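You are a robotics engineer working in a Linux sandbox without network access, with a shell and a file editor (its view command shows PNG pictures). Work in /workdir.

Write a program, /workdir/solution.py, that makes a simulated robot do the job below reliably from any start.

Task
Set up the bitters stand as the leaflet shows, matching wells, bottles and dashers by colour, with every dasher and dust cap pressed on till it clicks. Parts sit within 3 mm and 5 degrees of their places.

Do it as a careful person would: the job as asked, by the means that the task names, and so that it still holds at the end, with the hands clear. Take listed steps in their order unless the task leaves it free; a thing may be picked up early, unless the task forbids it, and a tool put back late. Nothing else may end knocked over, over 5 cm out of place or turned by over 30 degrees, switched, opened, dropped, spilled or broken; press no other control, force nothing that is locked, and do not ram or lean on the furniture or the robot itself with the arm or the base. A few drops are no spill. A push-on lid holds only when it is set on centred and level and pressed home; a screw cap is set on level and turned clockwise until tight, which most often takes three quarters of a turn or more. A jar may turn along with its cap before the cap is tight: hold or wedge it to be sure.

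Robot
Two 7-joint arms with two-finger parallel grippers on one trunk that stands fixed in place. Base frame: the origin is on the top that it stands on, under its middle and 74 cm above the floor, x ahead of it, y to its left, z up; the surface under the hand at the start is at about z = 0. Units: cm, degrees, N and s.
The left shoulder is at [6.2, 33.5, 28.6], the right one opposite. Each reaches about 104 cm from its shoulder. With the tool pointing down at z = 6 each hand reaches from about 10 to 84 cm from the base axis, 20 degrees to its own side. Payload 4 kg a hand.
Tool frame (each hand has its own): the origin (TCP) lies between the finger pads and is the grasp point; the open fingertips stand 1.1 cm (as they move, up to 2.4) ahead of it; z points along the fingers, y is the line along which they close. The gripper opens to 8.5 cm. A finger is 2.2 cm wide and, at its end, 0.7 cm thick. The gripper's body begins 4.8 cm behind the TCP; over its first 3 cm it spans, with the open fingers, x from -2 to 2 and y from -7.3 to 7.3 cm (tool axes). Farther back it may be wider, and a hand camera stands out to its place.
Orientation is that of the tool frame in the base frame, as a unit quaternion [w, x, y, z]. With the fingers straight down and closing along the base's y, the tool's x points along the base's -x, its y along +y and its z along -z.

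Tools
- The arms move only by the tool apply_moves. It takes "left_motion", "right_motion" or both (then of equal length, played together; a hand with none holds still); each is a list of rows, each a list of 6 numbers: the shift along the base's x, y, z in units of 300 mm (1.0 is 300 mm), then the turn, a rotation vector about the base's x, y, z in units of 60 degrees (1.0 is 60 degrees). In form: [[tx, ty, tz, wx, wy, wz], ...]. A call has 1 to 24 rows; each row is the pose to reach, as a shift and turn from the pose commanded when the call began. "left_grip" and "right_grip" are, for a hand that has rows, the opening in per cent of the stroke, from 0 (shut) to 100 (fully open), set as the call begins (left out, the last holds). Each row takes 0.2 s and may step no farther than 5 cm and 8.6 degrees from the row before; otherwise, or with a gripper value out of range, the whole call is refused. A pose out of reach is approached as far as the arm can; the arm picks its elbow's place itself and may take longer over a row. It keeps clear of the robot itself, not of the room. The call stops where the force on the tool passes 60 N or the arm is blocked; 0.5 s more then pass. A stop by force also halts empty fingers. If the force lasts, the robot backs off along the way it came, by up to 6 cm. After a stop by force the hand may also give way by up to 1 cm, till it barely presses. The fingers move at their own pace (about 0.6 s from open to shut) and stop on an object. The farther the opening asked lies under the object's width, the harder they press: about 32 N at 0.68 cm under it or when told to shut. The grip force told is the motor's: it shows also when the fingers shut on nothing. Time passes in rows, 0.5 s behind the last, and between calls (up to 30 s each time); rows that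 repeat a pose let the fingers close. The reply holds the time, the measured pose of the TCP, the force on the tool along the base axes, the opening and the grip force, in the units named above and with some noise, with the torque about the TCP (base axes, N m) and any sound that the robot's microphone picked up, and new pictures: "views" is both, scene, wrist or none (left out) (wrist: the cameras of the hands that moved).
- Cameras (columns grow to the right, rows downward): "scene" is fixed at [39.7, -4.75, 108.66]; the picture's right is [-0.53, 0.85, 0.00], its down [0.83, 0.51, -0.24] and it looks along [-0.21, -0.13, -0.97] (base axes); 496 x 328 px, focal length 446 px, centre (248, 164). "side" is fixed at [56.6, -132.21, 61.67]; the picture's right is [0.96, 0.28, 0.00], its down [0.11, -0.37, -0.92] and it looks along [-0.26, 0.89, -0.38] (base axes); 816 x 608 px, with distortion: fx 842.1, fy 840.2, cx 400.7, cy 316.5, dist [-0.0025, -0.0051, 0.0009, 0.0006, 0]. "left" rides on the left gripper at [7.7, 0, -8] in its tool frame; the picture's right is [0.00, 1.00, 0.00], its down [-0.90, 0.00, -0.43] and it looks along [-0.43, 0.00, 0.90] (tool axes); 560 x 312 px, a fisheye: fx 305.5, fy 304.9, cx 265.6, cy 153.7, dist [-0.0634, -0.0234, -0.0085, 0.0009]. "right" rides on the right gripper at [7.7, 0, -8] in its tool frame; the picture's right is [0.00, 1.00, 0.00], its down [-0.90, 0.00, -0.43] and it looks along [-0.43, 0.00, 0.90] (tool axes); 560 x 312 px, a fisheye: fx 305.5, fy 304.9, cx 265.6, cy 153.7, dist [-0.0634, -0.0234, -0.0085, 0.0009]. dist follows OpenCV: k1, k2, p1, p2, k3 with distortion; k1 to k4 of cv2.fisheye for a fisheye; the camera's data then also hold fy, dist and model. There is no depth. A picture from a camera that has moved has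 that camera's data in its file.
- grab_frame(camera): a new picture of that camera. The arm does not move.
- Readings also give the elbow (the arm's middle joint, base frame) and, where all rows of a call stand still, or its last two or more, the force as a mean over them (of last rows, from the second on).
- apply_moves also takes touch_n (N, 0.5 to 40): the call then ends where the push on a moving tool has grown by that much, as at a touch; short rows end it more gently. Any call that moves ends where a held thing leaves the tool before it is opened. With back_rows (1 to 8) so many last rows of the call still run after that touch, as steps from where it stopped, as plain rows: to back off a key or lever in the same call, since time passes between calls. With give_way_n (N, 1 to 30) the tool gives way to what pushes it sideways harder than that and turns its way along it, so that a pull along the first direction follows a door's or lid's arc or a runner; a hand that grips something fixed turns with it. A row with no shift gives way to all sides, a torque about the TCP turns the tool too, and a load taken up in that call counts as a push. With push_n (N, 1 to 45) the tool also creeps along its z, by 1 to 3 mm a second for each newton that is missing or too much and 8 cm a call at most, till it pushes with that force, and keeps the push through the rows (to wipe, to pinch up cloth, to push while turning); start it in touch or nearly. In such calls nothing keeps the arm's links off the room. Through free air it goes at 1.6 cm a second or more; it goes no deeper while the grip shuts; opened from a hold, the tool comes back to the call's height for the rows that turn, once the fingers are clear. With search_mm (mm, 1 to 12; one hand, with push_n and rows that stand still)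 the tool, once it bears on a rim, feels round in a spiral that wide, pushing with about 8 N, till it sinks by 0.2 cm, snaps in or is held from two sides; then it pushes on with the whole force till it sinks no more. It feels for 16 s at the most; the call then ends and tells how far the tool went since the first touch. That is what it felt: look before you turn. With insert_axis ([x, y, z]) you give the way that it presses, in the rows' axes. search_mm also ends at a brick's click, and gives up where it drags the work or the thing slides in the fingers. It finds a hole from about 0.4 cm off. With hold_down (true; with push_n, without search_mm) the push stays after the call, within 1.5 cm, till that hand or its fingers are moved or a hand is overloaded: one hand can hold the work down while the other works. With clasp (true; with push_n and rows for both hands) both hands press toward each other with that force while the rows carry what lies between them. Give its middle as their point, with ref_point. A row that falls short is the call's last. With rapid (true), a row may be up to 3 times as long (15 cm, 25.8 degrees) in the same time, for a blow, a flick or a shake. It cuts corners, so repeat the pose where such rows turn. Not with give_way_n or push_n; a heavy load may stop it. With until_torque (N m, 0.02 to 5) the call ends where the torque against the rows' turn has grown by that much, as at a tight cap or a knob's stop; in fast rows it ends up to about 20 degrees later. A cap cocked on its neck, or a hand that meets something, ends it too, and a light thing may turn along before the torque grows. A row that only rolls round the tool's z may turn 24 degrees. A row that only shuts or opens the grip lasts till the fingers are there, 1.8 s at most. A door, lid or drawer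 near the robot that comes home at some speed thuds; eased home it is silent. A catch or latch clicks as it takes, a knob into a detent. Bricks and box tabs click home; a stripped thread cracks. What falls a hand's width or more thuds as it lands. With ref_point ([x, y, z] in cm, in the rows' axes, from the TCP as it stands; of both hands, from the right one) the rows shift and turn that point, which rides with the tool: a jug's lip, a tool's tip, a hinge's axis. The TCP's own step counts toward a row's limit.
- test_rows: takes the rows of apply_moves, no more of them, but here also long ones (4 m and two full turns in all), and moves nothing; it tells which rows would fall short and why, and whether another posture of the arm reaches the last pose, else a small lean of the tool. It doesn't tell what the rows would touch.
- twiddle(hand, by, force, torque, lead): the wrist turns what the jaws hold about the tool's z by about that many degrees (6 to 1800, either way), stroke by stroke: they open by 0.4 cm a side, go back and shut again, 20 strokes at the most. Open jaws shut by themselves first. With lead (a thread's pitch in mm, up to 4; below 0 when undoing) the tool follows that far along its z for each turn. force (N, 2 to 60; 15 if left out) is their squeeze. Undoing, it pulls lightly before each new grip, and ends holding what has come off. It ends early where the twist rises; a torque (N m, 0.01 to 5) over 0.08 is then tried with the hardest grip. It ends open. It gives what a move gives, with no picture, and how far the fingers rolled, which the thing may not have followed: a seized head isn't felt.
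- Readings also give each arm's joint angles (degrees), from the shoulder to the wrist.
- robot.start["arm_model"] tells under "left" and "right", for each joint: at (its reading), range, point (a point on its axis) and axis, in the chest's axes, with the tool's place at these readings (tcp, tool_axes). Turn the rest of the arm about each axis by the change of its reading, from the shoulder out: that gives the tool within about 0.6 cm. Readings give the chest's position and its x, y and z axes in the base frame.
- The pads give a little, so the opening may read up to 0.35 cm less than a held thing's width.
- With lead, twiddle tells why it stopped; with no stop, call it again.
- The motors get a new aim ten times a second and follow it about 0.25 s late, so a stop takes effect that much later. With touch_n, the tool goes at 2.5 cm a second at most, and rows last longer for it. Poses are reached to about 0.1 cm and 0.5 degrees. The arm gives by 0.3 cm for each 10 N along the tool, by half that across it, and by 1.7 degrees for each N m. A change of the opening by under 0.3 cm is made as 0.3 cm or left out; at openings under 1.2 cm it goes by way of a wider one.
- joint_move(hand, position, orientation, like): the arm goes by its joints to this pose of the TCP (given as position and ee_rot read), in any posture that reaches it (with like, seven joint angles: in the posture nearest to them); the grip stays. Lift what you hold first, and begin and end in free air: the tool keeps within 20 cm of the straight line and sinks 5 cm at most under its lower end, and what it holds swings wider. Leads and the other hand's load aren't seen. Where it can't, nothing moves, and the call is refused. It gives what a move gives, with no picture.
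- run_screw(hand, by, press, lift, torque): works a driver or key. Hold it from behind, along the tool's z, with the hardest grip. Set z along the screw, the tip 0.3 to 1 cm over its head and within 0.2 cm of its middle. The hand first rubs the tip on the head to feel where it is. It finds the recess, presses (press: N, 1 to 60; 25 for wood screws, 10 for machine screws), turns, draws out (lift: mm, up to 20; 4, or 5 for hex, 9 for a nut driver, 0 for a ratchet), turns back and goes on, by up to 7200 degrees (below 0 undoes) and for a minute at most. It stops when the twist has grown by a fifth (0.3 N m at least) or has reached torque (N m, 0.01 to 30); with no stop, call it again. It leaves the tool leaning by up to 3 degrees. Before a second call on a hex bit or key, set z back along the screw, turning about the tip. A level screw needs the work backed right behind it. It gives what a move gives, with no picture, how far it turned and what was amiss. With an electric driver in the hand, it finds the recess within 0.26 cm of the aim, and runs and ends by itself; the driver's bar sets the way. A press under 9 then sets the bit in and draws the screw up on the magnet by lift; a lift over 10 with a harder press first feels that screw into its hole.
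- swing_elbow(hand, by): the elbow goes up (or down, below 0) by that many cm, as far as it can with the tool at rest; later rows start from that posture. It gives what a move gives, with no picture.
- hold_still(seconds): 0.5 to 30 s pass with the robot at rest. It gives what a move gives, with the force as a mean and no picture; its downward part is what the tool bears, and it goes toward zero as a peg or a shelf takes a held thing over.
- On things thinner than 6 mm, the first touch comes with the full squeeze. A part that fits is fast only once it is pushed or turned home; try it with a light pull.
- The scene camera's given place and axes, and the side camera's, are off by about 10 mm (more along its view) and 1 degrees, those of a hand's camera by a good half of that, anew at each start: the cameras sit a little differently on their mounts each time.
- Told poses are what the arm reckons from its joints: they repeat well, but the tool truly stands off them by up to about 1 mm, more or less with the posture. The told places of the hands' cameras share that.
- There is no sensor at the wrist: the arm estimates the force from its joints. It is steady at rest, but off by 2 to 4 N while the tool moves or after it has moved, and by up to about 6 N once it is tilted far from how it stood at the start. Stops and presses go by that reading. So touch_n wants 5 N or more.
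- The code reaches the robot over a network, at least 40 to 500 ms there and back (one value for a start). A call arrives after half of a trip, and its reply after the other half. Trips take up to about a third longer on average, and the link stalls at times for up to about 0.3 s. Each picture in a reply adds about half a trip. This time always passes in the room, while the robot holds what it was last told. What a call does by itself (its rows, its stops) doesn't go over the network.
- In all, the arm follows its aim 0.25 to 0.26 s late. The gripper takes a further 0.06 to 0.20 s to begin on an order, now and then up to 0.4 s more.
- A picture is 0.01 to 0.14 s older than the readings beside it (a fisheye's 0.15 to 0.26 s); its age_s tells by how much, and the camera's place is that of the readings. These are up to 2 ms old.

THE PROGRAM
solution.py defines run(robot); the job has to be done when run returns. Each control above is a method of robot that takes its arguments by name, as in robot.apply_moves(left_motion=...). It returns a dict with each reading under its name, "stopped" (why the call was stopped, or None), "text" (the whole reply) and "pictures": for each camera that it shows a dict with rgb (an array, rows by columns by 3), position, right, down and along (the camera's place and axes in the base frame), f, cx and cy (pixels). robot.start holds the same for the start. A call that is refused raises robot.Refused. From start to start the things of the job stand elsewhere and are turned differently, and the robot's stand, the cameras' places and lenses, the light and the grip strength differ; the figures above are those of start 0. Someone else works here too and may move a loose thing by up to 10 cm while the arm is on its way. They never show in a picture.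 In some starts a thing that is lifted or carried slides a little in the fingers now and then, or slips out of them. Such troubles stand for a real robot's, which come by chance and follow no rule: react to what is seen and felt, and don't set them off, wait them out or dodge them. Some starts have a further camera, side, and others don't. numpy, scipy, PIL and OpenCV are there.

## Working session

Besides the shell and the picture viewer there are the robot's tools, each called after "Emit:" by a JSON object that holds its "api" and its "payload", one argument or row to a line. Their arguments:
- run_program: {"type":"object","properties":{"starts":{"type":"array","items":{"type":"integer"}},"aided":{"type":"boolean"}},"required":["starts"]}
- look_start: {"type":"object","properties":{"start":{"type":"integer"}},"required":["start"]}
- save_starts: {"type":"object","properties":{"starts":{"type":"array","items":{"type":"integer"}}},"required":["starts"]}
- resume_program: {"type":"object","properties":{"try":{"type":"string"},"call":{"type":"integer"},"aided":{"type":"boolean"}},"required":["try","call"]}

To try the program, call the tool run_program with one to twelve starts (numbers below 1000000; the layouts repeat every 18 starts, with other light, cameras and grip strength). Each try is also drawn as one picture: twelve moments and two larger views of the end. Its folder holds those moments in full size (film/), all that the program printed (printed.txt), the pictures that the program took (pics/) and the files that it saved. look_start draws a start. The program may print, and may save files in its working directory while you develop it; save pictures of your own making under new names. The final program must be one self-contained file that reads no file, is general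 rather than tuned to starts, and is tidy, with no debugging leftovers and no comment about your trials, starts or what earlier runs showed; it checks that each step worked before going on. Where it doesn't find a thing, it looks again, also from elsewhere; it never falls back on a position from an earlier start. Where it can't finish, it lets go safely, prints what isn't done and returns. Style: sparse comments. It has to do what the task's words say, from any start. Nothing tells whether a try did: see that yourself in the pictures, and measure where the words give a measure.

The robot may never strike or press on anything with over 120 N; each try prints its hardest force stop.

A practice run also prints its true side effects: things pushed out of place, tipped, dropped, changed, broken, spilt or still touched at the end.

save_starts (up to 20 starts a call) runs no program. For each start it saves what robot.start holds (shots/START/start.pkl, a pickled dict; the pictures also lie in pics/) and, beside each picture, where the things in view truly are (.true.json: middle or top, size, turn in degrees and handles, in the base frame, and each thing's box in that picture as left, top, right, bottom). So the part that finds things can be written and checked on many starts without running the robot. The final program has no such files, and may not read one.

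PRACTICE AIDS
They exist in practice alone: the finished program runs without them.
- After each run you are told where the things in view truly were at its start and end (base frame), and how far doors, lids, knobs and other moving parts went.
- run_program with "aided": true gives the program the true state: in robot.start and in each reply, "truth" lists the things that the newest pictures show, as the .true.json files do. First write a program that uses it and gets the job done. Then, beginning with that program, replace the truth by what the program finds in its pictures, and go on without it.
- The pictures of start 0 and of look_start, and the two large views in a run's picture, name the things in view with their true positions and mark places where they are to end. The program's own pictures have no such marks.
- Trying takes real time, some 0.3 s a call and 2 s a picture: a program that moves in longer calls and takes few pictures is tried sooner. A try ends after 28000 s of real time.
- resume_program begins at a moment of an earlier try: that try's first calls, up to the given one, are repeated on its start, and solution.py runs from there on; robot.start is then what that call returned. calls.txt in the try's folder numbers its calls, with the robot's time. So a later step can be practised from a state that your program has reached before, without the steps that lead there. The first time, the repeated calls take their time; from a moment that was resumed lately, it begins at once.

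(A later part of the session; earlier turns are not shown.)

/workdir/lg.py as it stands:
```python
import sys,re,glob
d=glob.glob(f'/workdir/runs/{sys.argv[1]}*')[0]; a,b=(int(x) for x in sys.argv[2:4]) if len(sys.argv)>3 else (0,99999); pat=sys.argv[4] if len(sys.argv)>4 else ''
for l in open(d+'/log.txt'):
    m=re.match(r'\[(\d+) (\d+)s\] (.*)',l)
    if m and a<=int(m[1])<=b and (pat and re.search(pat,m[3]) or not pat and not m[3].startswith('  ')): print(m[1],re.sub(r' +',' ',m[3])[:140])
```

```bash
cd /workdir && R='pick|shift|PRINT|heard: th|stopped|bore'; ./py lg.py 037_start89 0 720 "$R" | cut -c1-130 | head -40; grep -A13 "stock" runs/037_start89/log.txt | head -14 | cut -c1-120;  grep -A1 "stock" runs/037_start89/log.txt | tail -6 | cut -c1-120
```

```text
225 pick green bottle right [ 11.3 5.1 13.3 345. 0. ] 4.6 11.1
250 pick purple bottle right [ 25.3 9.6 13.4 345. 0. ] 4.6 10.8
275 pick red bottle right [ 27.7 -24.4 13.4 240. -15. ] 4.6 10.2
308 pick yellow bottle left [ 6.1 -15.7 13.3 165. 0. ] 4.6 10.1
338 pick yellow dasher left [ 68.2 -8.9 4.8 300. -15. ] 4.8 10.0
365 pick red dasher left [ 74.4 -3.9 3.4 300. -30. ] 4.8 9.4
388 shift green dasher [ 38. -10. 0.] 195.0
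400 pick green dasher right [50.4 -3.6 3.1 91.6 0. ] 3.9 6.0
418 shift purple dasher [ 42. -21. 0.] 270.0
430 pick purple dasher left [55.8 -4. 3.1 88.6 0. ] 4.8 7.0
453 shift green dasher [ 37. -10. 0.] None
460 pick green dasher left [ 36.8 -10.3 2.7 194.9 45. ] 4.8 6.5
490 pick green dasher left [ 37. -10. 3.6 60. 0. ] 4.8 11.1
512 shift purple dasher [ 42. -21. 0.] None
525 pick purple dasher right [ 42. -22.2 2.7 90. -45. ] 4.8 6.0
550 pick purple dasher right [ 41.9 -20.6 3.6 285. -15. ] 4.8 10.3
580 pick black dust cap right [ 70.4 -3.3 2.8 75. -15. ] 3.5 10.1
584 bore [ 0.59 0.79 13.43]
607 pick black dust cap right [ 71.5 8.4 2.8 75. -30. ] 3.5 9.6
611 bore [ 0.38 1.32 28.81]
634 pick black dust cap right [ 75.7 -0.2 2.8 60. -30. ] 3.5 9.6
638 bore [ 0.38 1.28 33.11]
656 PRINT Setback: a dust cap is missing.
684 PRINT Setback: no dust cap is within reach.
719 PRINT Setback: no dust cap is within reach.
[123 164s] stock 11 
    red bottle [ 27.5 -24.6   0. ] [0. 0. 1.] 
    green bottle [11.2  5.1  0. ] [0. 0. 1.] 
    yellow bottle [  6.1 -15.7   0. ] [0. 0. 1.] 
    purple bottle [25.3  9.6  0.1] [0. 0. 1.] 
    red dasher [74.8 -4.7 -0. ] [0. 0. 1.] 
    green dasher [50.5 -5.6  1.3] [-0.  1.  0.] 
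    yellow dasher [68.5 -9.3  0.6] [0. 0. 1.] 
    purple dasher [55.8 -5.9  1.4] [0. 1. 0.] 
    black dust cap [71.7  9.1 -0. ] [0. 0. 1.] 
    black dust cap [70.5 -2.9 -0. ] [0. 0. 1.] 
    black dust cap [76.1  0.5 -0. ] [0. 0. 1.]
[151 229s] fit_stand [47.32  4.95  4.33]  7098 0.85
[151 229s] check red bottle -0.26 0.21
--
[786 1297s] stock 12 
    black dust cap [52.8  0.2  0.6] [-1.   0.1  0. ]
--
[822 1356s] stock 12 
    black dust cap [50.7  0.3  0.6] [ 1.  -0.1  0. ]
```

```bash
cd /workdir && ls src runs | head -80 && wc -l src/* && cat src/10_base.py src/20_arm.py
```

```text
runs:
002_start9
003_start9
004_start9
005_start9
006_start9
007_start9
008_start17
009_start9
010_start9
011_start9
012_start0
012_start10
013_start0
014_start18
014_start28
014_start35
015_start19
015_start20
015_start21
015_start22
015_start23
015_start24
015_start25
015_start26
015_start27
015_start29
015_start30
015_start31
016_start32
016_start33
016_start34
017_start25
018_start36
018_start39
019_start39
020_start39
021_start39
022_start36
022_start37
022_start38
022_start40
022_start42
022_start43
022_start46
022_start48
022_start49
022_start50
022_start51
022_start53
023_start53
024_start2
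024_start3
025_start2
026_start38
027_start38
028_start36
028_start38
028_start40
028_start41
028_start43
028_start44
028_start46
028_start48
028_start50
028_start53
029_start36
029_start37
029_start39
029_start40
029_start41
029_start44
029_start48
029_start53
030_start54
030_start55
030_start56
030_start57
030_start58
030_start59
  225 src/10_base.py
  187 src/20_arm.py
  108 src/30_picture.py
  190 src/35_fixtures.py
  220 src/37_parts.py
  157 src/40_room.py
   86 src/45_routes.py
  155 src/50_plans.py
  125 src/55_eyes.py
  370 src/60_job.py
   67 src/90_dev.py
 1890 total
"""Sets up the bitters stand: bottles into their wells, then the dashers, then the dust caps.

Lengths are in cm, angles in degrees. A pose of the tool is (x, y, z, yaw, tilt).
"""
import contextlib
import itertools
from dataclasses import dataclass, field, replace
from functools import cache, cached_property, partial

import cv2
import numpy as np
from scipy import ndimage, optimize, spatial
from scipy.spatial.transform import Rotation

UP = np.array([0.0, 0.0, 1.0])
STROKE = 8.5
SHUT = 0.35  # an opening under this holds nothing
FINGERTIP = 2.4  # how far the shut fingertips stand ahead of the TCP
MOST_SETBACKS = 6  # in a row
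MOST_SHIFTS = 8
MOST_TILT = 62
SURE = 0.66  # the merit of a match that leaves no doubt
COLOURS = ("red", "green", "yellow", "purple")
WELLS = np.array([-11.1, -3.7, 3.7, 11.1])
STAND = np.array([29.6, 7.4, 4.2])
BLOCK = np.array([21.8, 4.8, 2.0])
HOLES = np.array([-8.7, -2.9, 2.9, 8.7])
LEAFLET = np.array([42.0, 19.3, 26.5])


DEBUG = {}  # dev
LOG = lambda *a: None  # dev
class Trouble(Exception):
    """A step did not work."""


class NoWay(Trouble):
    """An arm has no free way to a pose."""


class Rethink(Exception):
    """A part is in another posture than the plan was made for."""


@dataclass(frozen=True)
class Kind:
    name: str
    skin: tuple  # (height, radius, height, radius, material) of its pieces; no material: its own colour
    balls: tuple  # (height, radius) of balls that enclose it
    radius: float  # of its widest piece
    middle: float  # height of the middle of that piece
    hold: float  # height at which the pads take it
    depth: float  # how far that place lies ahead of the TCP
    width: float  # what the opening reads there
    slide: float  # how far it can slide down between the pads before it falls
    seat: float  # height of its foot when it is home
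    entry: float  # how far it sinks from the rim to the seat
    play: float  # how far off centre it still goes in
    least: float  # the least merit with which it is found on the table
    match: float  # what its colours and outlines score at the least when it is home
    rests: tuple = (0.0,)  # heights at which its foot may stand at first

    @property
    def height(self):
        return self.skin[-1][2]


BOTTLE = Kind("bottle",
              skin=((0.8, 2.35, 7.9, 2.35, None), (8.5, 2.35, 10.7, 1.1, "glass"), (10.7, 1.1, 13.5, 1.1, "glass")),
              balls=((2, 2.6), (4, 2.6), (6, 2.6), (7.6, 2.6), (9.6, 1.9), (11.2, 1.4), (12.6, 1.5)),
              radius=2.35, middle=4.4, hold=12.3, depth=1.05, width=2.37, slide=2.45,
              seat=1.2, entry=3.0, play=0.15, least=0.4, match=0.5)
DASHER = Kind("dasher",
              skin=((1.4, 0.75, 1.4, 1.35, None), (1.4, 1.35, 2.5, 1.35, None), (2.5, 1.35, 2.5, 0.95, None),
                    (2.5, 0.95, 3.5, 0.34, "steel"), (3.5, 0.34, 5.9, 0.34, "steel")),
              balls=((0.7, 0.95), (1.95, 1.45), (3.5, 0.6), (4.5, 0.55), (5.5, 0.55)),
              radius=1.35, middle=1.95, hold=1.95, depth=1.7, width=2.62, slide=1.25,
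              seat=13.3, entry=1.4, play=0.1, least=0.53, match=0.85, rests=(0.0, 0.6))
CAP = Kind("dust cap",
           skin=((0.0, 0.0, 0.0, 0.64, None), (0.0, 0.64, 2.1, 0.64, None), (2.1, 0.64, 2.1, 0.0, None)),
           balls=((0.55, 0.8), (1.55, 0.8)),
           radius=0.64, middle=1.05, hold=1.2, depth=1.7, width=1.28, slide=1.55,
           seat=17.8, entry=1.4, play=0.07, least=SURE, match=0.95)
KINDS = (BOTTLE, DASHER, CAP)


@dataclass(eq=False)
class Part:
    kind: Kind
    colour: str
    foot: np.ndarray
    axis: np.ndarray = field(default_factory=UP.copy)

    def __str__(self):
        return f"{self.colour} {self.kind.name}"

    @property
    def upright(self):
        return self.axis[2] > 0.9

    @property
    def in_block(self):
        return self.kind is DASHER and self.upright and 0.3 < self.foot[2] < 1.0

    @property
    def ground(self):
        """The height of what it rests on."""
        return BLOCK[2] if self.in_block else STAND[2] * (self.balls()[:, 2].min() > STAND[2])

    @property
    def lying(self):
        return abs(self.axis[2]) < 0.9

    @property
    def endwise(self):
        """For a part given in the tool frame: whether the pads are on its two ends."""
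        return abs(self.axis[1]) > 0.7

    @property
    def width(self):
        """For a part given in the tool frame: how far it keeps the pads apart."""
        if self.kind is BOTTLE and length(self.centre) < 3:
            return 2 * BOTTLE.radius
        return self.kind.height if self.endwise else self.kind.width

    @property
    def centre(self):
        return self.at(self.kind.middle)

    def at(self, height):
        return self.foot + np.multiply.outer(height, self.axis)

    def reversed(self, height):
        """The part turned end for end about the point at a height."""
        return replace(self, foot=self.at(2 * height), axis=-self.axis)

    def balls(self):
        heights, radii = np.transpose(self.kind.balls)
        return np.c_[self.at(heights), radii]


def length(v):
    return np.linalg.norm(v, axis=-1)


def unit(v):
    return v / np.maximum(length(v), 1e-9)[..., None]


def dot(a, b):
    return np.sum(a * b, -1)


def heading(deg):
    a = np.radians(deg)
    return np.stack([np.cos(a), np.sin(a), 0 * a], -1)


def bearing(v):
    return np.degrees(np.arctan2(v[..., 1], v[..., 0]))


def angle_about(axis, a, b):
    return np.degrees(np.arctan2(dot(np.cross(a, b), axis), dot(a, b)))


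def grid(*ranges):
    return np.stack(np.meshgrid(*ranges, indexing="ij"), -1).reshape(-1, len(ranges)).astype(float)


def gap_to(balls, points):
    """How far points lie from the nearest ball, seen from above."""
    distances, nearest = spatial.KDTree(balls[:, :2]).query(points[..., :2], 4)
    return (distances - balls[nearest, 3]).min(-1)


def gap_between(a, b):
    return (length(a[:, None, :3] - b[:, :3]) - a[:, 3:] - b[:, 3]).min()


def placed(place, points):
    """Points given in the frame of a place (x, y, yaw), in the base frame; many places give many sets."""
    place, points = np.asarray(place, float)[..., None, :], np.asarray(points, float)
    along = heading(place[..., 2])
    return (place * [1, 1, 0] + points[:, :1] * along + points[:, 1:2] * np.cross(UP, along)
            + points[:, 2:] * UP)


def attitude(poses):
    """Tool axes as columns. The camera looks along the yaw; a positive tilt raises its side."""
    h, tilt = heading(poses[..., 3]), np.radians(poses[..., 4:])
    c, s = np.cos(tilt), np.sin(tilt)
    return np.stack([s * UP - c * h, np.cross(UP, h), -s * h - c * UP], -1)


def shifted(pose, by):
    return pose + np.r_[by, 0, 0]


def drawn_back(pose, by):
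    return shifted(pose, -by * attitude(pose)[:, 2])


def apart(a, b):
    """How far two poses are from each other, with ten degrees for a cm."""
    return length((a - b) * [1, 1, 1, 0.1, 0.1])


def rotvec(matrix):
    return Rotation.from_matrix(matrix).as_rotvec(degrees=True)


def rotation(vec):
    return Rotation.from_rotvec(vec, degrees=True).as_matrix()


def between(poses, step, turn=7.8):
    """Poses along a chain of straight legs, without the first, eased in and out."""
    poses = np.array(poses, float)
    legs = np.diff(poses, axis=0)
    rows = np.r_[0, np.cumsum(np.maximum(length(legs[:, :3]) / step, length(legs[:, 3:]) / turn) + 1e-6)]
    count = int(np.ceil(rows[-1])) + (2 if rows[-1] > 2 else 0)
    ramp = np.minimum(np.arange(1, count + 1), np.arange(count, 0, -1))
    marks = np.cumsum(np.minimum(ramp, 3))
    return np.stack([np.interp(marks / marks[-1] * rows[-1], rows, p) for p in poses.T], -1)
class Arm:
    """One arm, kept in its elbow-up posture."""

    def __init__(self, robot, name):
        self.robot, self.name = robot, name
        self.reply = start = robot.start
        model = start["arm_model"][name]
        points = np.array(model["point"]) @ np.array(start["chest axes"]) + start["chest position"]
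        self.shoulder = points[1]
        self.upper = length(points[3] - points[1])
        self.fore = length(points[5] - points[3])
        self.hand = length(np.subtract(model["tcp"], model["point"][5]))
        self.sense = -np.sign(np.dot(model["axis"][6], model["tool_axes"][2]))
        self.mount = np.zeros(6)  # how the camera sits off its told place
        self.gain = np.ones(3)  # what takes out the camera's colour cast
        self.load = None  # the part in the fingers, in the tool frame
        self.stride = 40  # how far the wrist may turn in one call, for that swings the elbow aside
        self.clicks = 0
        self.bumps = []  # poses at which it met something
        self.sync()

    def read(self, what):
        return np.array(self.reply[f"{self.name}_{what}"])

    @property
    def tcp(self):
        return self.read("position")

    @property
    def axes(self):
        return Rotation.from_quat(np.roll(self.read("ee_rot"), -1)).as_matrix()

    @property
    def opening(self):
        return float(self.read("opening"))

    def carried(self):
        return replace(self.load, foot=self.tcp + self.axes @ self.load.foot, axis=self.axes @ self.load.axis)

    def sync(self):
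        """Take the measured pose for the commanded one."""
        self.aim, self.aim_axes = self.tcp, self.axes
        yaw = bearing(self.axes[:, 1]) - 90
        self.pose = np.r_[self.tcp, yaw, np.degrees(np.arctan2(self.axes[2, 0], -self.axes[2, 2]))]
        wound = self.azimuth(self.pose) + 180 + self.sense * self.read("joint angles")[6]
        self.pose[3] += 360 * np.round((wound - yaw) / 360)

    def wrist(self, poses):
        return poses[..., :3] - self.hand * attitude(poses)[..., 2]

    def azimuth(self, poses):
        return bearing(self.wrist(poses) - self.shoulder)

    def unwound(self, poses):
        """The same poses with the yaw that the last joint can turn to."""
        poses = np.array(poses, float)
        azimuth = self.azimuth(poses)
        poses[..., 3] = azimuth + (poses[..., 3] - azimuth) % 360
        return poses

    def elbow(self, poses):
        span = self.wrist(poses) - self.shoulder
        d = length(span)[..., None]
        along = (self.upper ** 2 - self.fore ** 2 + d ** 2) / (2 * d)
        out = np.sqrt(np.maximum(self.upper ** 2 - along ** 2, 0))
        return self.shoulder + along * span / d + out * unit(UP - span * span[..., 2:] / d ** 2)

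    def joints(self, poses):
        wrist, elbow, axes = self.wrist(poses), self.elbow(poses), attitude(poses)
        span, upper, fore = wrist - self.shoulder, elbow - self.shoulder, unit(wrist - elbow)
        across, hinge = unit(np.cross(UP, span)), unit(np.cross(fore, axes[..., 2]))
        return np.array([self.sense * bearing(span), angle_about(across, UP, upper), 0 * span[..., 0],
                         angle_about(across, upper, fore), -self.sense * angle_about(fore, across, hinge),
                         angle_about(hinge, fore, axes[..., 2]),
                         -self.sense * angle_about(axes[..., 2], -hinge, axes[..., 1])])

    def slack(self, poses):
        """How far inside its range the arm is at each pose, in degrees or the like."""
        turn, lean, _, fold, swivel, bend, twist = self.joints(poses)
        reach = length(self.wrist(poses) - self.shoulder)
        return np.min([150 - abs(turn), 3 * (lean - 5), 2 * (141 - fold), 4 * (self.upper + self.fore - 2 - reach),
                       75 - abs(swivel), bend - 18, 113 - bend, 160 - abs(twist)], 0)

    def lifted(self, pose, height=0.0):
        """The pose raised to a height, and drawn in or out as far as the reach needs it."""
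        pose = np.r_[pose[:2], max(height, pose[2]), pose[3:]]
        outward = heading(self.azimuth(pose))
        tries = np.array([shifted(pose, d * outward) for d in sorted(range(-24, 13, 2), key=abs)])
        return tries[np.argmax(self.slack(tries) > 0)]

    def untangle(self):
        """Come back from a posture with the upper arm turned round."""
        if self.read("joint angles")[1] > 0:
            return
        LOG("untangle", self.name, self.read("joint angles"), self.joints(self.pose))  # dev
        try:
            self.reply = self.robot.joint_move(hand=self.name, position=self.tcp.tolist(),
                                               orientation=self.read("ee_rot").tolist(),
                                               like=self.joints(self.pose).tolist())
        except self.robot.Refused as refusal:
            print(f"The {self.name} arm keeps its posture: {refusal}")
        LOG("   ->", self.read("joint angles"))  # dev
        self.sync()

    def lift_elbow(self):
        if length(self.read("elbow") - self.elbow(self.pose)) > 4.5:
            with contextlib.suppress(self.robot.Refused):
                self.reply = self.robot.swing_elbow(hand=self.name, by=20)

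    def rows(self, poses):
        turns = rotvec(attitude(poses) @ self.aim_axes.T)
        for last, turn in zip(turns, turns[1:]):
            if length(turn - last) > 180:
                turn -= 360 * unit(turn)
        return {f"{self.name}_motion": np.c_[(poses[:, :3] - self.aim) / 30, turns / 60].tolist()}

    def can_follow(self, path):
        marks = np.linspace(0, len(path) - 1, min(len(path), 24)).round().astype(int)
        try:
            return "fall short" not in self.robot.test_rows(**self.rows(path[marks]))["text"]
        except self.robot.Refused:
            return True

    def send(self, poses, grip=None, pressing=False, **options):
        """Run one call; tells whether it came to its end without a touch."""
        if grip is not None:
            options[f"{self.name}_grip"] = float(np.clip(grip / STROKE * 100, 0, 100))
        try:
            self.reply = self.robot.apply_moves(**self.rows(poses), **options)
        except self.robot.Refused as refusal:
            raise Trouble(f"a move of the {self.name} arm was refused: {refusal}") from refusal
        stopped, lines = self.reply["stopped"], self.reply["text"].splitlines()
        self.clicks += any(line.startswith("heard") and "snap" in line for line in lines)
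        if self.load and self.opening < SHUT or "left the tool" in str(stopped):
            raise Trouble(f"the {self.load or 'load'} slipped out of the fingers")
        leant = next((line for line in lines if self.name in line and "leant on" in line), None)
        if stopped and "as much as was asked" in stopped and not leant:
            self.pose = poses[np.argmin(abs(poses[:, 2] - self.tcp[2]))].copy()
            self.pose[2] = self.tcp[2]
            self.aim, self.aim_axes = self.pose[:3] - 0.025 * self.push() * UP, attitude(self.pose)
            return False
        miss, twist = self.tcp - poses[-1, :3], rotvec(self.axes @ attitude(poses[-1]).T)
        if leant or stopped or not pressing and (length(miss) > 0.8 or length(twist) > 2.5):
            self.back_off(np.vstack([self.pose, poses]))
            raise NoWay(f"the {self.name} arm did not get there: {leant or stopped or 'it fell short'}")
        self.pose = poses[-1].copy()
        self.aim, self.aim_axes = self.pose[:3].copy(), attitude(self.pose)
        if not pressing:
            self.aim += 0.3 * miss
            self.aim_axes = rotation(0.3 * twist) @ self.aim_axes
        return True

    def back_off(self, way):
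        """Go back along a way on which the arm met something."""
        self.sync()
        self.bumps.append(self.pose.copy())
        passed = max(np.argmin(apart(way, self.pose)), 1)
        path = between([self.pose, *way[:passed][::-1]], 3.0)
        with contextlib.suppress(self.robot.Refused):
            for rows in np.array_split(path, len(path) // 24 + 1):
                self.reply = self.robot.apply_moves(**self.rows(rows))
                self.sync()

    def push(self):
        return float(self.read("contact_force")[2])

    def follow(self, path, grip=None, **options):
        path = np.vstack([path, path[-1]])
        turn = abs(np.diff(np.c_[path[:, 3] - self.azimuth(path), path[:, 4]], axis=0)).sum()
        for rows in np.array_split(path, int(np.ceil(max(len(path) / 24, turn / self.stride)))):
            if not self.send(rows, grip, **options):
                return False
            if turn > 10:
                self.lift_elbow()
            grip = None
        return True

    def move(self, pose, step=3.0, **options):
        return self.follow(between([self.pose, pose], step), **options)

    def grip(self, opening, **options):
        self.send(np.array([self.pose] * 3), grip=opening, **options)

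    def lower(self, pose, force, step):
        """Go to a pose with care; tells whether the tool met something on the way."""
        count = int(length(pose[:3] - self.pose[:3]) / step) + 1
        return not self.follow(np.linspace(self.pose, pose, count + 1)[1:], touch_n=force, pressing=True)
```

```bash
cd /workdir && cat src/30_picture.py src/37_parts.py
```

```text
WOOD = np.array([140.0, 115.0, 88.0])


def ramp(x, zero, one):
    return np.clip((x - zero) / (one - zero), 0, 1)


def wood_gain(images):
    """Channel gains that bring a camera's view of the table top to its usual colour."""
    pixels = np.vstack([image[::3, ::3].reshape(-1, 3) for image in images]) + 1.0
    r, g, b = pixels.T
    return WOOD / np.median(pixels[(r > 70) & (r > 1.08 * g) & (r < 1.55 * g) & (g > 1.15 * b) & (g < 1.75 * b)], 0)


class Picture:
    """A picture of a hand's camera."""

    def __init__(self, arm, data):
        self.arm, self.data = arm, data
        self.told = np.array([data["right"], data["down"], data["along"]], float)
        self.tcp, self.axes, self.opening = arm.tcp, arm.axes, arm.opening
        self.load = arm.carried().balls() if arm.load else np.zeros((0, 4))
        self.depth = None

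    @cached_property
    def rgb(self):
        return cv2.GaussianBlur((self.data["rgb"] * self.arm.gain).astype(np.float32), (0, 0), 0.65)

    @cached_property
    def maps(self):
        """How much each pixel looks like each material, from 0 to 1."""
        hue, saturation, value = cv2.split(cv2.cvtColor(self.rgb, cv2.COLOR_RGB2HSV))
        chroma = saturation * value

        def hues(a, b, c, d):
            turned = (hue - a) % 360 + a
            return ramp(turned, a, b) * ramp(turned, d, c)

        vivid = ramp(saturation, 0.12, 0.24) * ramp(chroma, 6, 14)
        brown = hues(18, 25, 37, 43) * ramp(saturation, 0.1, 0.18)
        maps = {
            "red": hues(-25, -14, 11, 17) * vivid * ramp(chroma, 20, 38),
            "green": hues(62, 82, 165, 190) * vivid,
            "yellow": hues(36, 42, 62, 72) * vivid * ramp(chroma, 25, 45),
            "purple": hues(235, 252, 320, 345) * vivid,
            "glass": hues(4, 13, 30, 42) * ramp(saturation, 0.25, 0.4) * ramp(value, 110, 80),
            "steel": ramp(chroma, 40, 22),
            "black": ramp(chroma, 26, 14) * ramp(value, 135, 100),
            "hole": ramp(value, 105, 65),
            "paper": ramp(saturation, 0.2, 0.12) * ramp(value, 70, 105),
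            "brown": brown,
            "wood": brown * ramp(value, 45, 70),
        }
        return {material: look.astype(np.float16) for material, look in maps.items()}

    @property
    def position(self):
        return self.data["position"] + self.arm.mount[:3] @ self.told

    def project(self, points, mount=None):
        mount, data = self.arm.mount if mount is None else mount, self.data
        local = ((points - data["position"]) @ self.told.T - mount[:3]) @ rotation(mount[3:])
        aside = np.hypot(local[..., 0], local[..., 1]) + 1e-9
        angle = np.minimum(np.arctan2(aside, local[..., 2]), 1.25)
        scale = angle * np.polyval([*data["dist"][::-1], 1], angle ** 2) / aside
        return local[..., :2] * scale[..., None] * [data["f"], data["fy"]] + [data["cx"], data["cy"]]

    def cover(self, balls):
        """Note how far away the hand and the given balls block the view."""
        height, width = self.data["rgb"].shape[:2]
        self.depth = np.zeros((height, width), np.float32)
        cv2.circle(self.depth, (int(self.data["cx"]), int(self.data["cy"])), int(0.9 * self.data["f"]), 1000.0, -1)
        distances, pixels = length(balls[:, :3] - self.position), self.project(balls[:, :3])
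        for i in np.argsort(-distances):
            if distances[i] > 2 * balls[i, 3] and abs(pixels[i] - [width / 2, height / 2]).max() < 1.08 * self.data["f"]:
                size = self.data["f"] * balls[i, 3] / distances[i]
                cv2.circle(self.depth, pixels[i].round().astype(int), int(size + 1), float(distances[i]), -1)
        for (low, high), side in itertools.product(hand_boxes(self.opening)[:3], (-1, 1)):
            corners = grid(*np.c_[low - 0.15, high + 0.15]) * [1, side, 1]
            outline = cv2.convexHull(self.project(self.tcp + corners @ self.axes.T).astype(np.int32))
            cv2.fillConvexPoly(self.depth, outline, 0.0)
        self.depth[[0, -1]] = self.depth[:, [0, -1]] = 0
        return self

    def locate(self, points):
        """The pixel (row, column) of each point, and whether the point is in view."""
        pixels = np.clip(self.project(points).round().astype(int), 0, np.subtract(self.depth.shape[::-1], 1))
        index = pixels[..., 1], pixels[..., 0]
        return index, length(points - self.position) < self.depth[index]

    def edges(self, points, outside, material, reach):
        """Where an outline truly runs near the expected one: which points show, their pixels and normals."""
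        pixels = self.project(points)
        normals = unit(np.gradient(pixels, axis=0)[:, ::-1] * [1, -1])
        normals *= np.sign(dot(normals, self.project(outside) - pixels))[:, None]
        steps = np.arange(-reach - 2, reach + 2.1, 0.5)
        lines = (pixels[:, None] + steps[:, None] * normals[:, None]).astype(np.float32)
        colours = cv2.remap(self.rgb, lines, None, cv2.INTER_LINEAR)
        columns, rows = np.clip(lines.round().astype(int), 0, np.subtract(self.depth.shape[::-1], 1)).T
        inside = self.maps[material][rows, columns].T.astype(np.float32)
        contrast = length(colours[:, 4:] - colours[:, :-4])
        peak = (contrast[:, 1:-1] >= contrast[:, :-2]) & (contrast[:, 1:-1] > contrast[:, 2:])
        merit = peak * np.sqrt(contrast[:, 1:-1]) * (0.1 + inside[:, :-6]) * np.exp(-(steps[3:-3] / reach) ** 2)
        best, row = merit.argmax(1) + 1, np.arange(len(points))
        before, top, after = (contrast[row, best + i] for i in (-1, 0, 1))
        shift = steps[best + 2] + 0.25 * (before - after) / np.minimum(before - 2 * top + after, -1e-6)
        good = (merit.max(1) > 0) & (top > 10) & self.locate(points)[1]
        return good, (pixels + shift[:, None] * normals)[good], normals[good]
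def probes(kind):
    """Spots of a kind's skin that face a viewer, and spots just beside it.

    Each is (along the axis, toward the viewer, sideways, the normal's first two shares, area, piece, beside).
    """
    rows = []
    for piece, (z0, r0, z1, r1, _) in enumerate(kind.skin):
        slant = np.hypot(z1 - z0, r1 - r0)
        up, out = (r0 - r1) / slant, (z1 - z0) / slant
        count = np.ceil(slant / min(1.2, kind.radius))
        shares = np.arange(0.5, count) / count
        for z, r in zip(z0 + shares * (z1 - z0), r0 + shares * (r1 - r0)):
            area = r * slant / count
            for angle in np.radians(range(0, 360, 45) if up else (-55, -20, 20, 55)):
                rows.append((z, r * np.cos(angle), r * np.sin(angle), up, out * np.cos(angle), area, piece, 0))
            if not up:
                rows += [(z, 0, side * (r + 0.55), 0.3, 1, area, piece, 1) for side in (-1, 1)]
    return np.array(rows)


def likeness(pictures, part, feet, axes, pool=np.mean):
    """How well the pictures show a part's materials at each of several poses; near 1 is a full match."""
    spots = probes(part.kind)
    materials = np.array([piece[4] or part.colour for piece in part.kind.skin])[spots[:, 6].astype(int)]
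    total, count = np.zeros((2, len(feet), len(spots)))
    for picture in pictures:
        view = picture.position - feet - part.kind.middle * axes
        rise = dot(unit(view), axes)[:, None]
        front = unit(unit(view) - rise * axes)
        points = feet[:, None] + spots[:, :3] @ np.stack([axes, front, np.cross(axes, front)], 1)
        (rows, columns), seen = picture.locate(points)
        facing = np.maximum(spots[:, 3] * np.where(spots[:, 7], abs(rise), rise) + spots[:, 4] * np.sqrt(1 - rise ** 2), 0)
        weight = seen * facing * spots[:, 5] * np.minimum(30 / length(view), 1.5)[:, None] ** 2
        for material in set(materials):
            own = materials == material
            total[:, own] += picture.maps[material][rows[:, own], columns[:, own]] * weight[:, own]
        count += weight

    def mean(chosen):
        return total[:, chosen].sum(1) / (count[:, chosen].sum(1) + 0.05 * spots[chosen, 5].sum())

    def score(material):
        return mean((materials == material) & (spots[:, 7] == 0)) - 0.8 * mean((materials == material) & (spots[:, 7] == 1))

    return pool([score(m) for m in (part.colour, part.colour, *set(materials))], 0)


def settle(pictures, part, reach, swing=0.0):
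    """The part shifted (and, if it lies, turned) to where it matches best, and how well it does."""
    kind = part.kind
    while True:
        steps = np.linspace(-reach, reach, 7)
        turns = [0] if not part.lying or not swing else np.linspace(-swing, swing, 25 if swing > 90 else 5)
        tries = grid(steps, steps, turns)
        axes = rotation(tries * UP) @ part.axis
        feet = part.centre + tries * [1, 1, 0] - kind.middle * axes
        scores = likeness(pictures, part, feet, axes) - 0.003 * length(tries[:, :2]) / reach
        best = scores.argmax()
        part = replace(part, foot=feet[best], axis=axes[best])
        if reach < 0.35 or scores[best] < 0.1:
            return part, scores[best]
        reach, swing = reach / 2.5, min(swing / 2.5, 16)


def tumble(pictures, part):
    """The part shifted and turned every way to where it matches best, and how well it does."""
    random, kind = np.random.default_rng(0), part.kind
    centres, axes = part.centre[None], np.zeros((1, 3))
    for spread in 0.6 ** np.arange(7):
        noise = spread * random.normal(size=(2, 1200 // len(axes), len(axes), 3))
        centres, axes = np.vstack(centres + kind.radius * noise[0]), np.vstack(unit(axes + 0.5 * noise[1]))
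        scores = likeness(pictures, part, centres - kind.middle * axes, axes)
        centres, axes = (rows[np.argsort(-scores)[:20]] for rows in (centres, axes))
    return replace(part, foot=centres[0] - kind.middle * axes[0], axis=axes[0]), scores.max()


def postures(pictures, kind, colour, spot, balls):
    """The ways in which a part may stand, lie or lean near a spot, clear of the given balls, each with its merit."""
    reach = 0.5 + 0.6 * kind.radius
    matches = [settle(pictures, Part(kind, colour, spot + z * UP), reach) for z in kind.rests]
    lying = Part(kind, colour, spot + [-kind.middle, 0, kind.radius], heading(0.0))
    matches.append(settle(pictures, lying, reach * (1 + (kind is BOTTLE)), 180))
    if kind is BOTTLE:
        matches.append(settle(pictures, matches[-1][0].reversed(kind.middle), reach, 16))
        matches += [tumble(pictures, lying)] if spot[2] else []
    for part, score in matches:
        leans = 0 < abs(part.axis[2]) < 1
        weakest = likeness(pictures, part, part.foot[None], part.axis[None], np.min)[0]
        clear = gap_between(part.balls(), balls) > (-2.4 if leans else -0.9)
        if score <= 0 or score * weakest < 0.085 or not clear or leans and not part.lying:
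            continue
        if leans:
            part = fit_part(pictures[:5], part, [0.3, 0.3, 0.3], unit(np.cross(UP, part.axis)), 10)[0]
        part, agreement = fit_part(pictures[:5], part, [0.3, 0.3, 0.03], UP, 10 * part.lying)
        LOG("  ", kind.name, colour, part.foot.round(1), f"{score:.2f} {agreement:.2f} {weakest:.2f}", part.axis.round(2), leans)  # dev
        yield part, (score + 2 * agreement) / 3 - 0.05 * part.lying - 0.05 * leans


def blobs(pictures, kind, colour, ground):
    """Spots at a height over which a part's colour shows, the clearest first."""
    plane = Plane(0.4)
    look, _ = plane.average(pictures, colour, ground + (kind.radius if ground else kind.middle))
    spread = kind.radius / plane.cell
    look = ndimage.gaussian_filter(look, 0.7 * spread) - ndimage.gaussian_filter(look, 2.5 * spread)
    if kind is CAP and not ground:
        wood, seen = plane.average(pictures, "wood", 0, 0.1)
        ring, seen = plane.ring(1.6, 2.4), np.minimum(seen, 1)
        look *= ramp(cv2.filter2D(wood * seen, -1, ring) / (cv2.filter2D(seen, -1, ring) + 0.05), 0.55, 0.75)
    peaks = (look == ndimage.maximum_filter(look, int(2 * spread) + 2)) & (look > 0.02)
    return plane.points[peaks][np.argsort(-look[peaks])] + ground * UP


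def find_parts(pictures, kind, colour, balls, stand, count=1):
    """The best matches for a part, clear of the given balls: on the table, or else fallen onto the stand."""
    found = []
    for ground in (0.0, STAND[2]):
        spots = blobs(pictures, kind, colour, ground)
        if not ground:
            spots = spots[gap_to(balls[balls[:, 2] - balls[:, 3] < 4], spots) > 0]
        elif kind is not BOTTLE:
            spots = spots[gap_to(slab(stand, STAND), spots) < kind.radius]
        for spot in spots[:2 * count + 3]:
            near = sorted((p for p in pictures if p.locate(spot + kind.middle * UP)[1]),
                          key=lambda p: length(p.position - spot))[:8]
            if near:
                found += postures(near, kind, colour, spot, balls)
        chosen = {}
        for part, merit in sorted(found, key=lambda match: -match[1]):
            if merit > kind.least and all(length(part.centre - p.centre) > 1.2 for p in chosen):
                chosen[part] = merit
        if sum(merit > SURE for merit in chosen.values()) >= count:
            break
    return list(chosen)[:count]


def outlines(part, eye):
    """Curves along which a part's outline runs as seen from a point: points, points just off it, material."""
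    rise = dot(eye - part.foot, part.axis)
    front = eye - part.at(rise)
    away, front = length(front), unit(front)
    side, circle = np.cross(part.axis, front), np.linspace(0, 6, 20)

    def around(z, r, angle):
        return part.at(z) + np.multiply.outer(r * np.cos(angle), front) + np.multiply.outer(r * np.sin(angle), side)

    for z0, r0, z1, r1, material in part.kind.skin:
        if r0 != r1:
            continue
        if away < 1.5 * r0:
            z = z1 if rise > z1 else z0
            if not material:
                yield around(z, r0, circle), around(z, r0 + 0.05, circle), part.colour
            continue
        limb = np.arccos(r0 / away)
        heights = np.linspace(z0 + 0.1, z1 - 0.1, 6)
        for angle in (-limb, limb):
            yield around(heights, r0, angle), around(heights, r0 + 0.05, angle), material or part.colour
        if material:
            continue
        near, far = np.linspace(0.2 - limb, limb - 0.2, 14), np.linspace(limb + 0.2, 2 * np.pi - limb - 0.2, 14)
        for z, end in ((z0, -1), (z1, 1)):
            if part.kind is not BOTTLE and end * (rise - z) > 0:
                yield around(z, r0, far), around(z, r0 + 0.05, far), part.colour
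            else:
                yield around(z, r0, near), around(z + 0.05 * end, r0, near), part.colour
    if part.kind is BOTTLE and rise > 16:
        for r, off in ((1.1, 1.15), (0.85, 0.8)):
            yield around(13.5, r, circle), around(13.5, off, circle), "hole"


def is_reversed(picture, cap):
    """Whether the dark bore of a cap shows in what is thought to be its top."""
    view = unit(picture.position - cap.centre)
    side = unit(np.cross(cap.axis, view))
    spokes = heading(np.arange(0, 360, 15))[:, :2] @ [side, np.cross(cap.axis, side)]
    pixels = picture.project(cap.at(CAP.height) + np.multiply.outer([0.15, 0.5], spokes))
    middle, rim = cv2.remap(picture.rgb.mean(-1), pixels.astype(np.float32), None, cv2.INTER_LINEAR) + 2
    DEBUG["bore"] = view @ cap.axis, np.percentile(rim, 25) / middle.mean(), middle.mean()  # dev
    LOG("bore", np.round(DEBUG["bore"], 2))  # dev
    return view @ cap.axis > 0.5 and np.percentile(rim, 25) > 1.4 * middle.mean()


def fit_part(pictures, part, doubt, pivot=UP, turn=0.0):
    """A part's exact pose from its outlines, and the share of them that agree with it.

    doubt tells how far off it may be along x, y and z, and turn by how many degrees about the pivot axis.
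    """
    hold = part.at(part.kind.hold)

    def motion(x):
        matrix = rotation(x[3] * turn * pivot)
        return matrix, hold + x[:3] * doubt - matrix @ hold

    def misses(x):
        matrix, shift = motion(x)
        return np.concatenate([dot(p.project(points @ matrix.T + shift) - pixels, normals) + 0.5 * x[4]
                               for p, points, pixels, normals in sights])

    def soft(x):
        miss = misses(x)
        return np.r_[np.sign(miss) * 0.7 * np.sqrt(np.log1p((miss / 0.7) ** 2)), x]

    x = np.zeros(5)
    for reach in (5, 3, 2):
        (matrix, shift), sights, expected = motion(x), [], 1
        for picture in pictures:
            curves = []
            for points, outside, material in outlines(part, (picture.position - shift) @ matrix):
                good, pixels, normals = picture.edges(points @ matrix.T + shift, outside @ matrix.T + shift,
                                                      material, reach)
                curves.append((points[good], pixels, normals))
                expected += picture.locate(points @ matrix.T + shift)[1].sum()
            if curves:
                sights.append((picture, *map(np.vstack, zip(*curves))))
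        if expected < 10:
            return part, 0.0
        x = optimize.least_squares(soft, x).x
    matrix, shift = motion(x)
    DEBUG["fit"] = sights, x  # dev
    return replace(part, foot=matrix @ part.foot + shift, axis=matrix @ part.axis), (abs(misses(x)) < 0.8).sum() / expected
```

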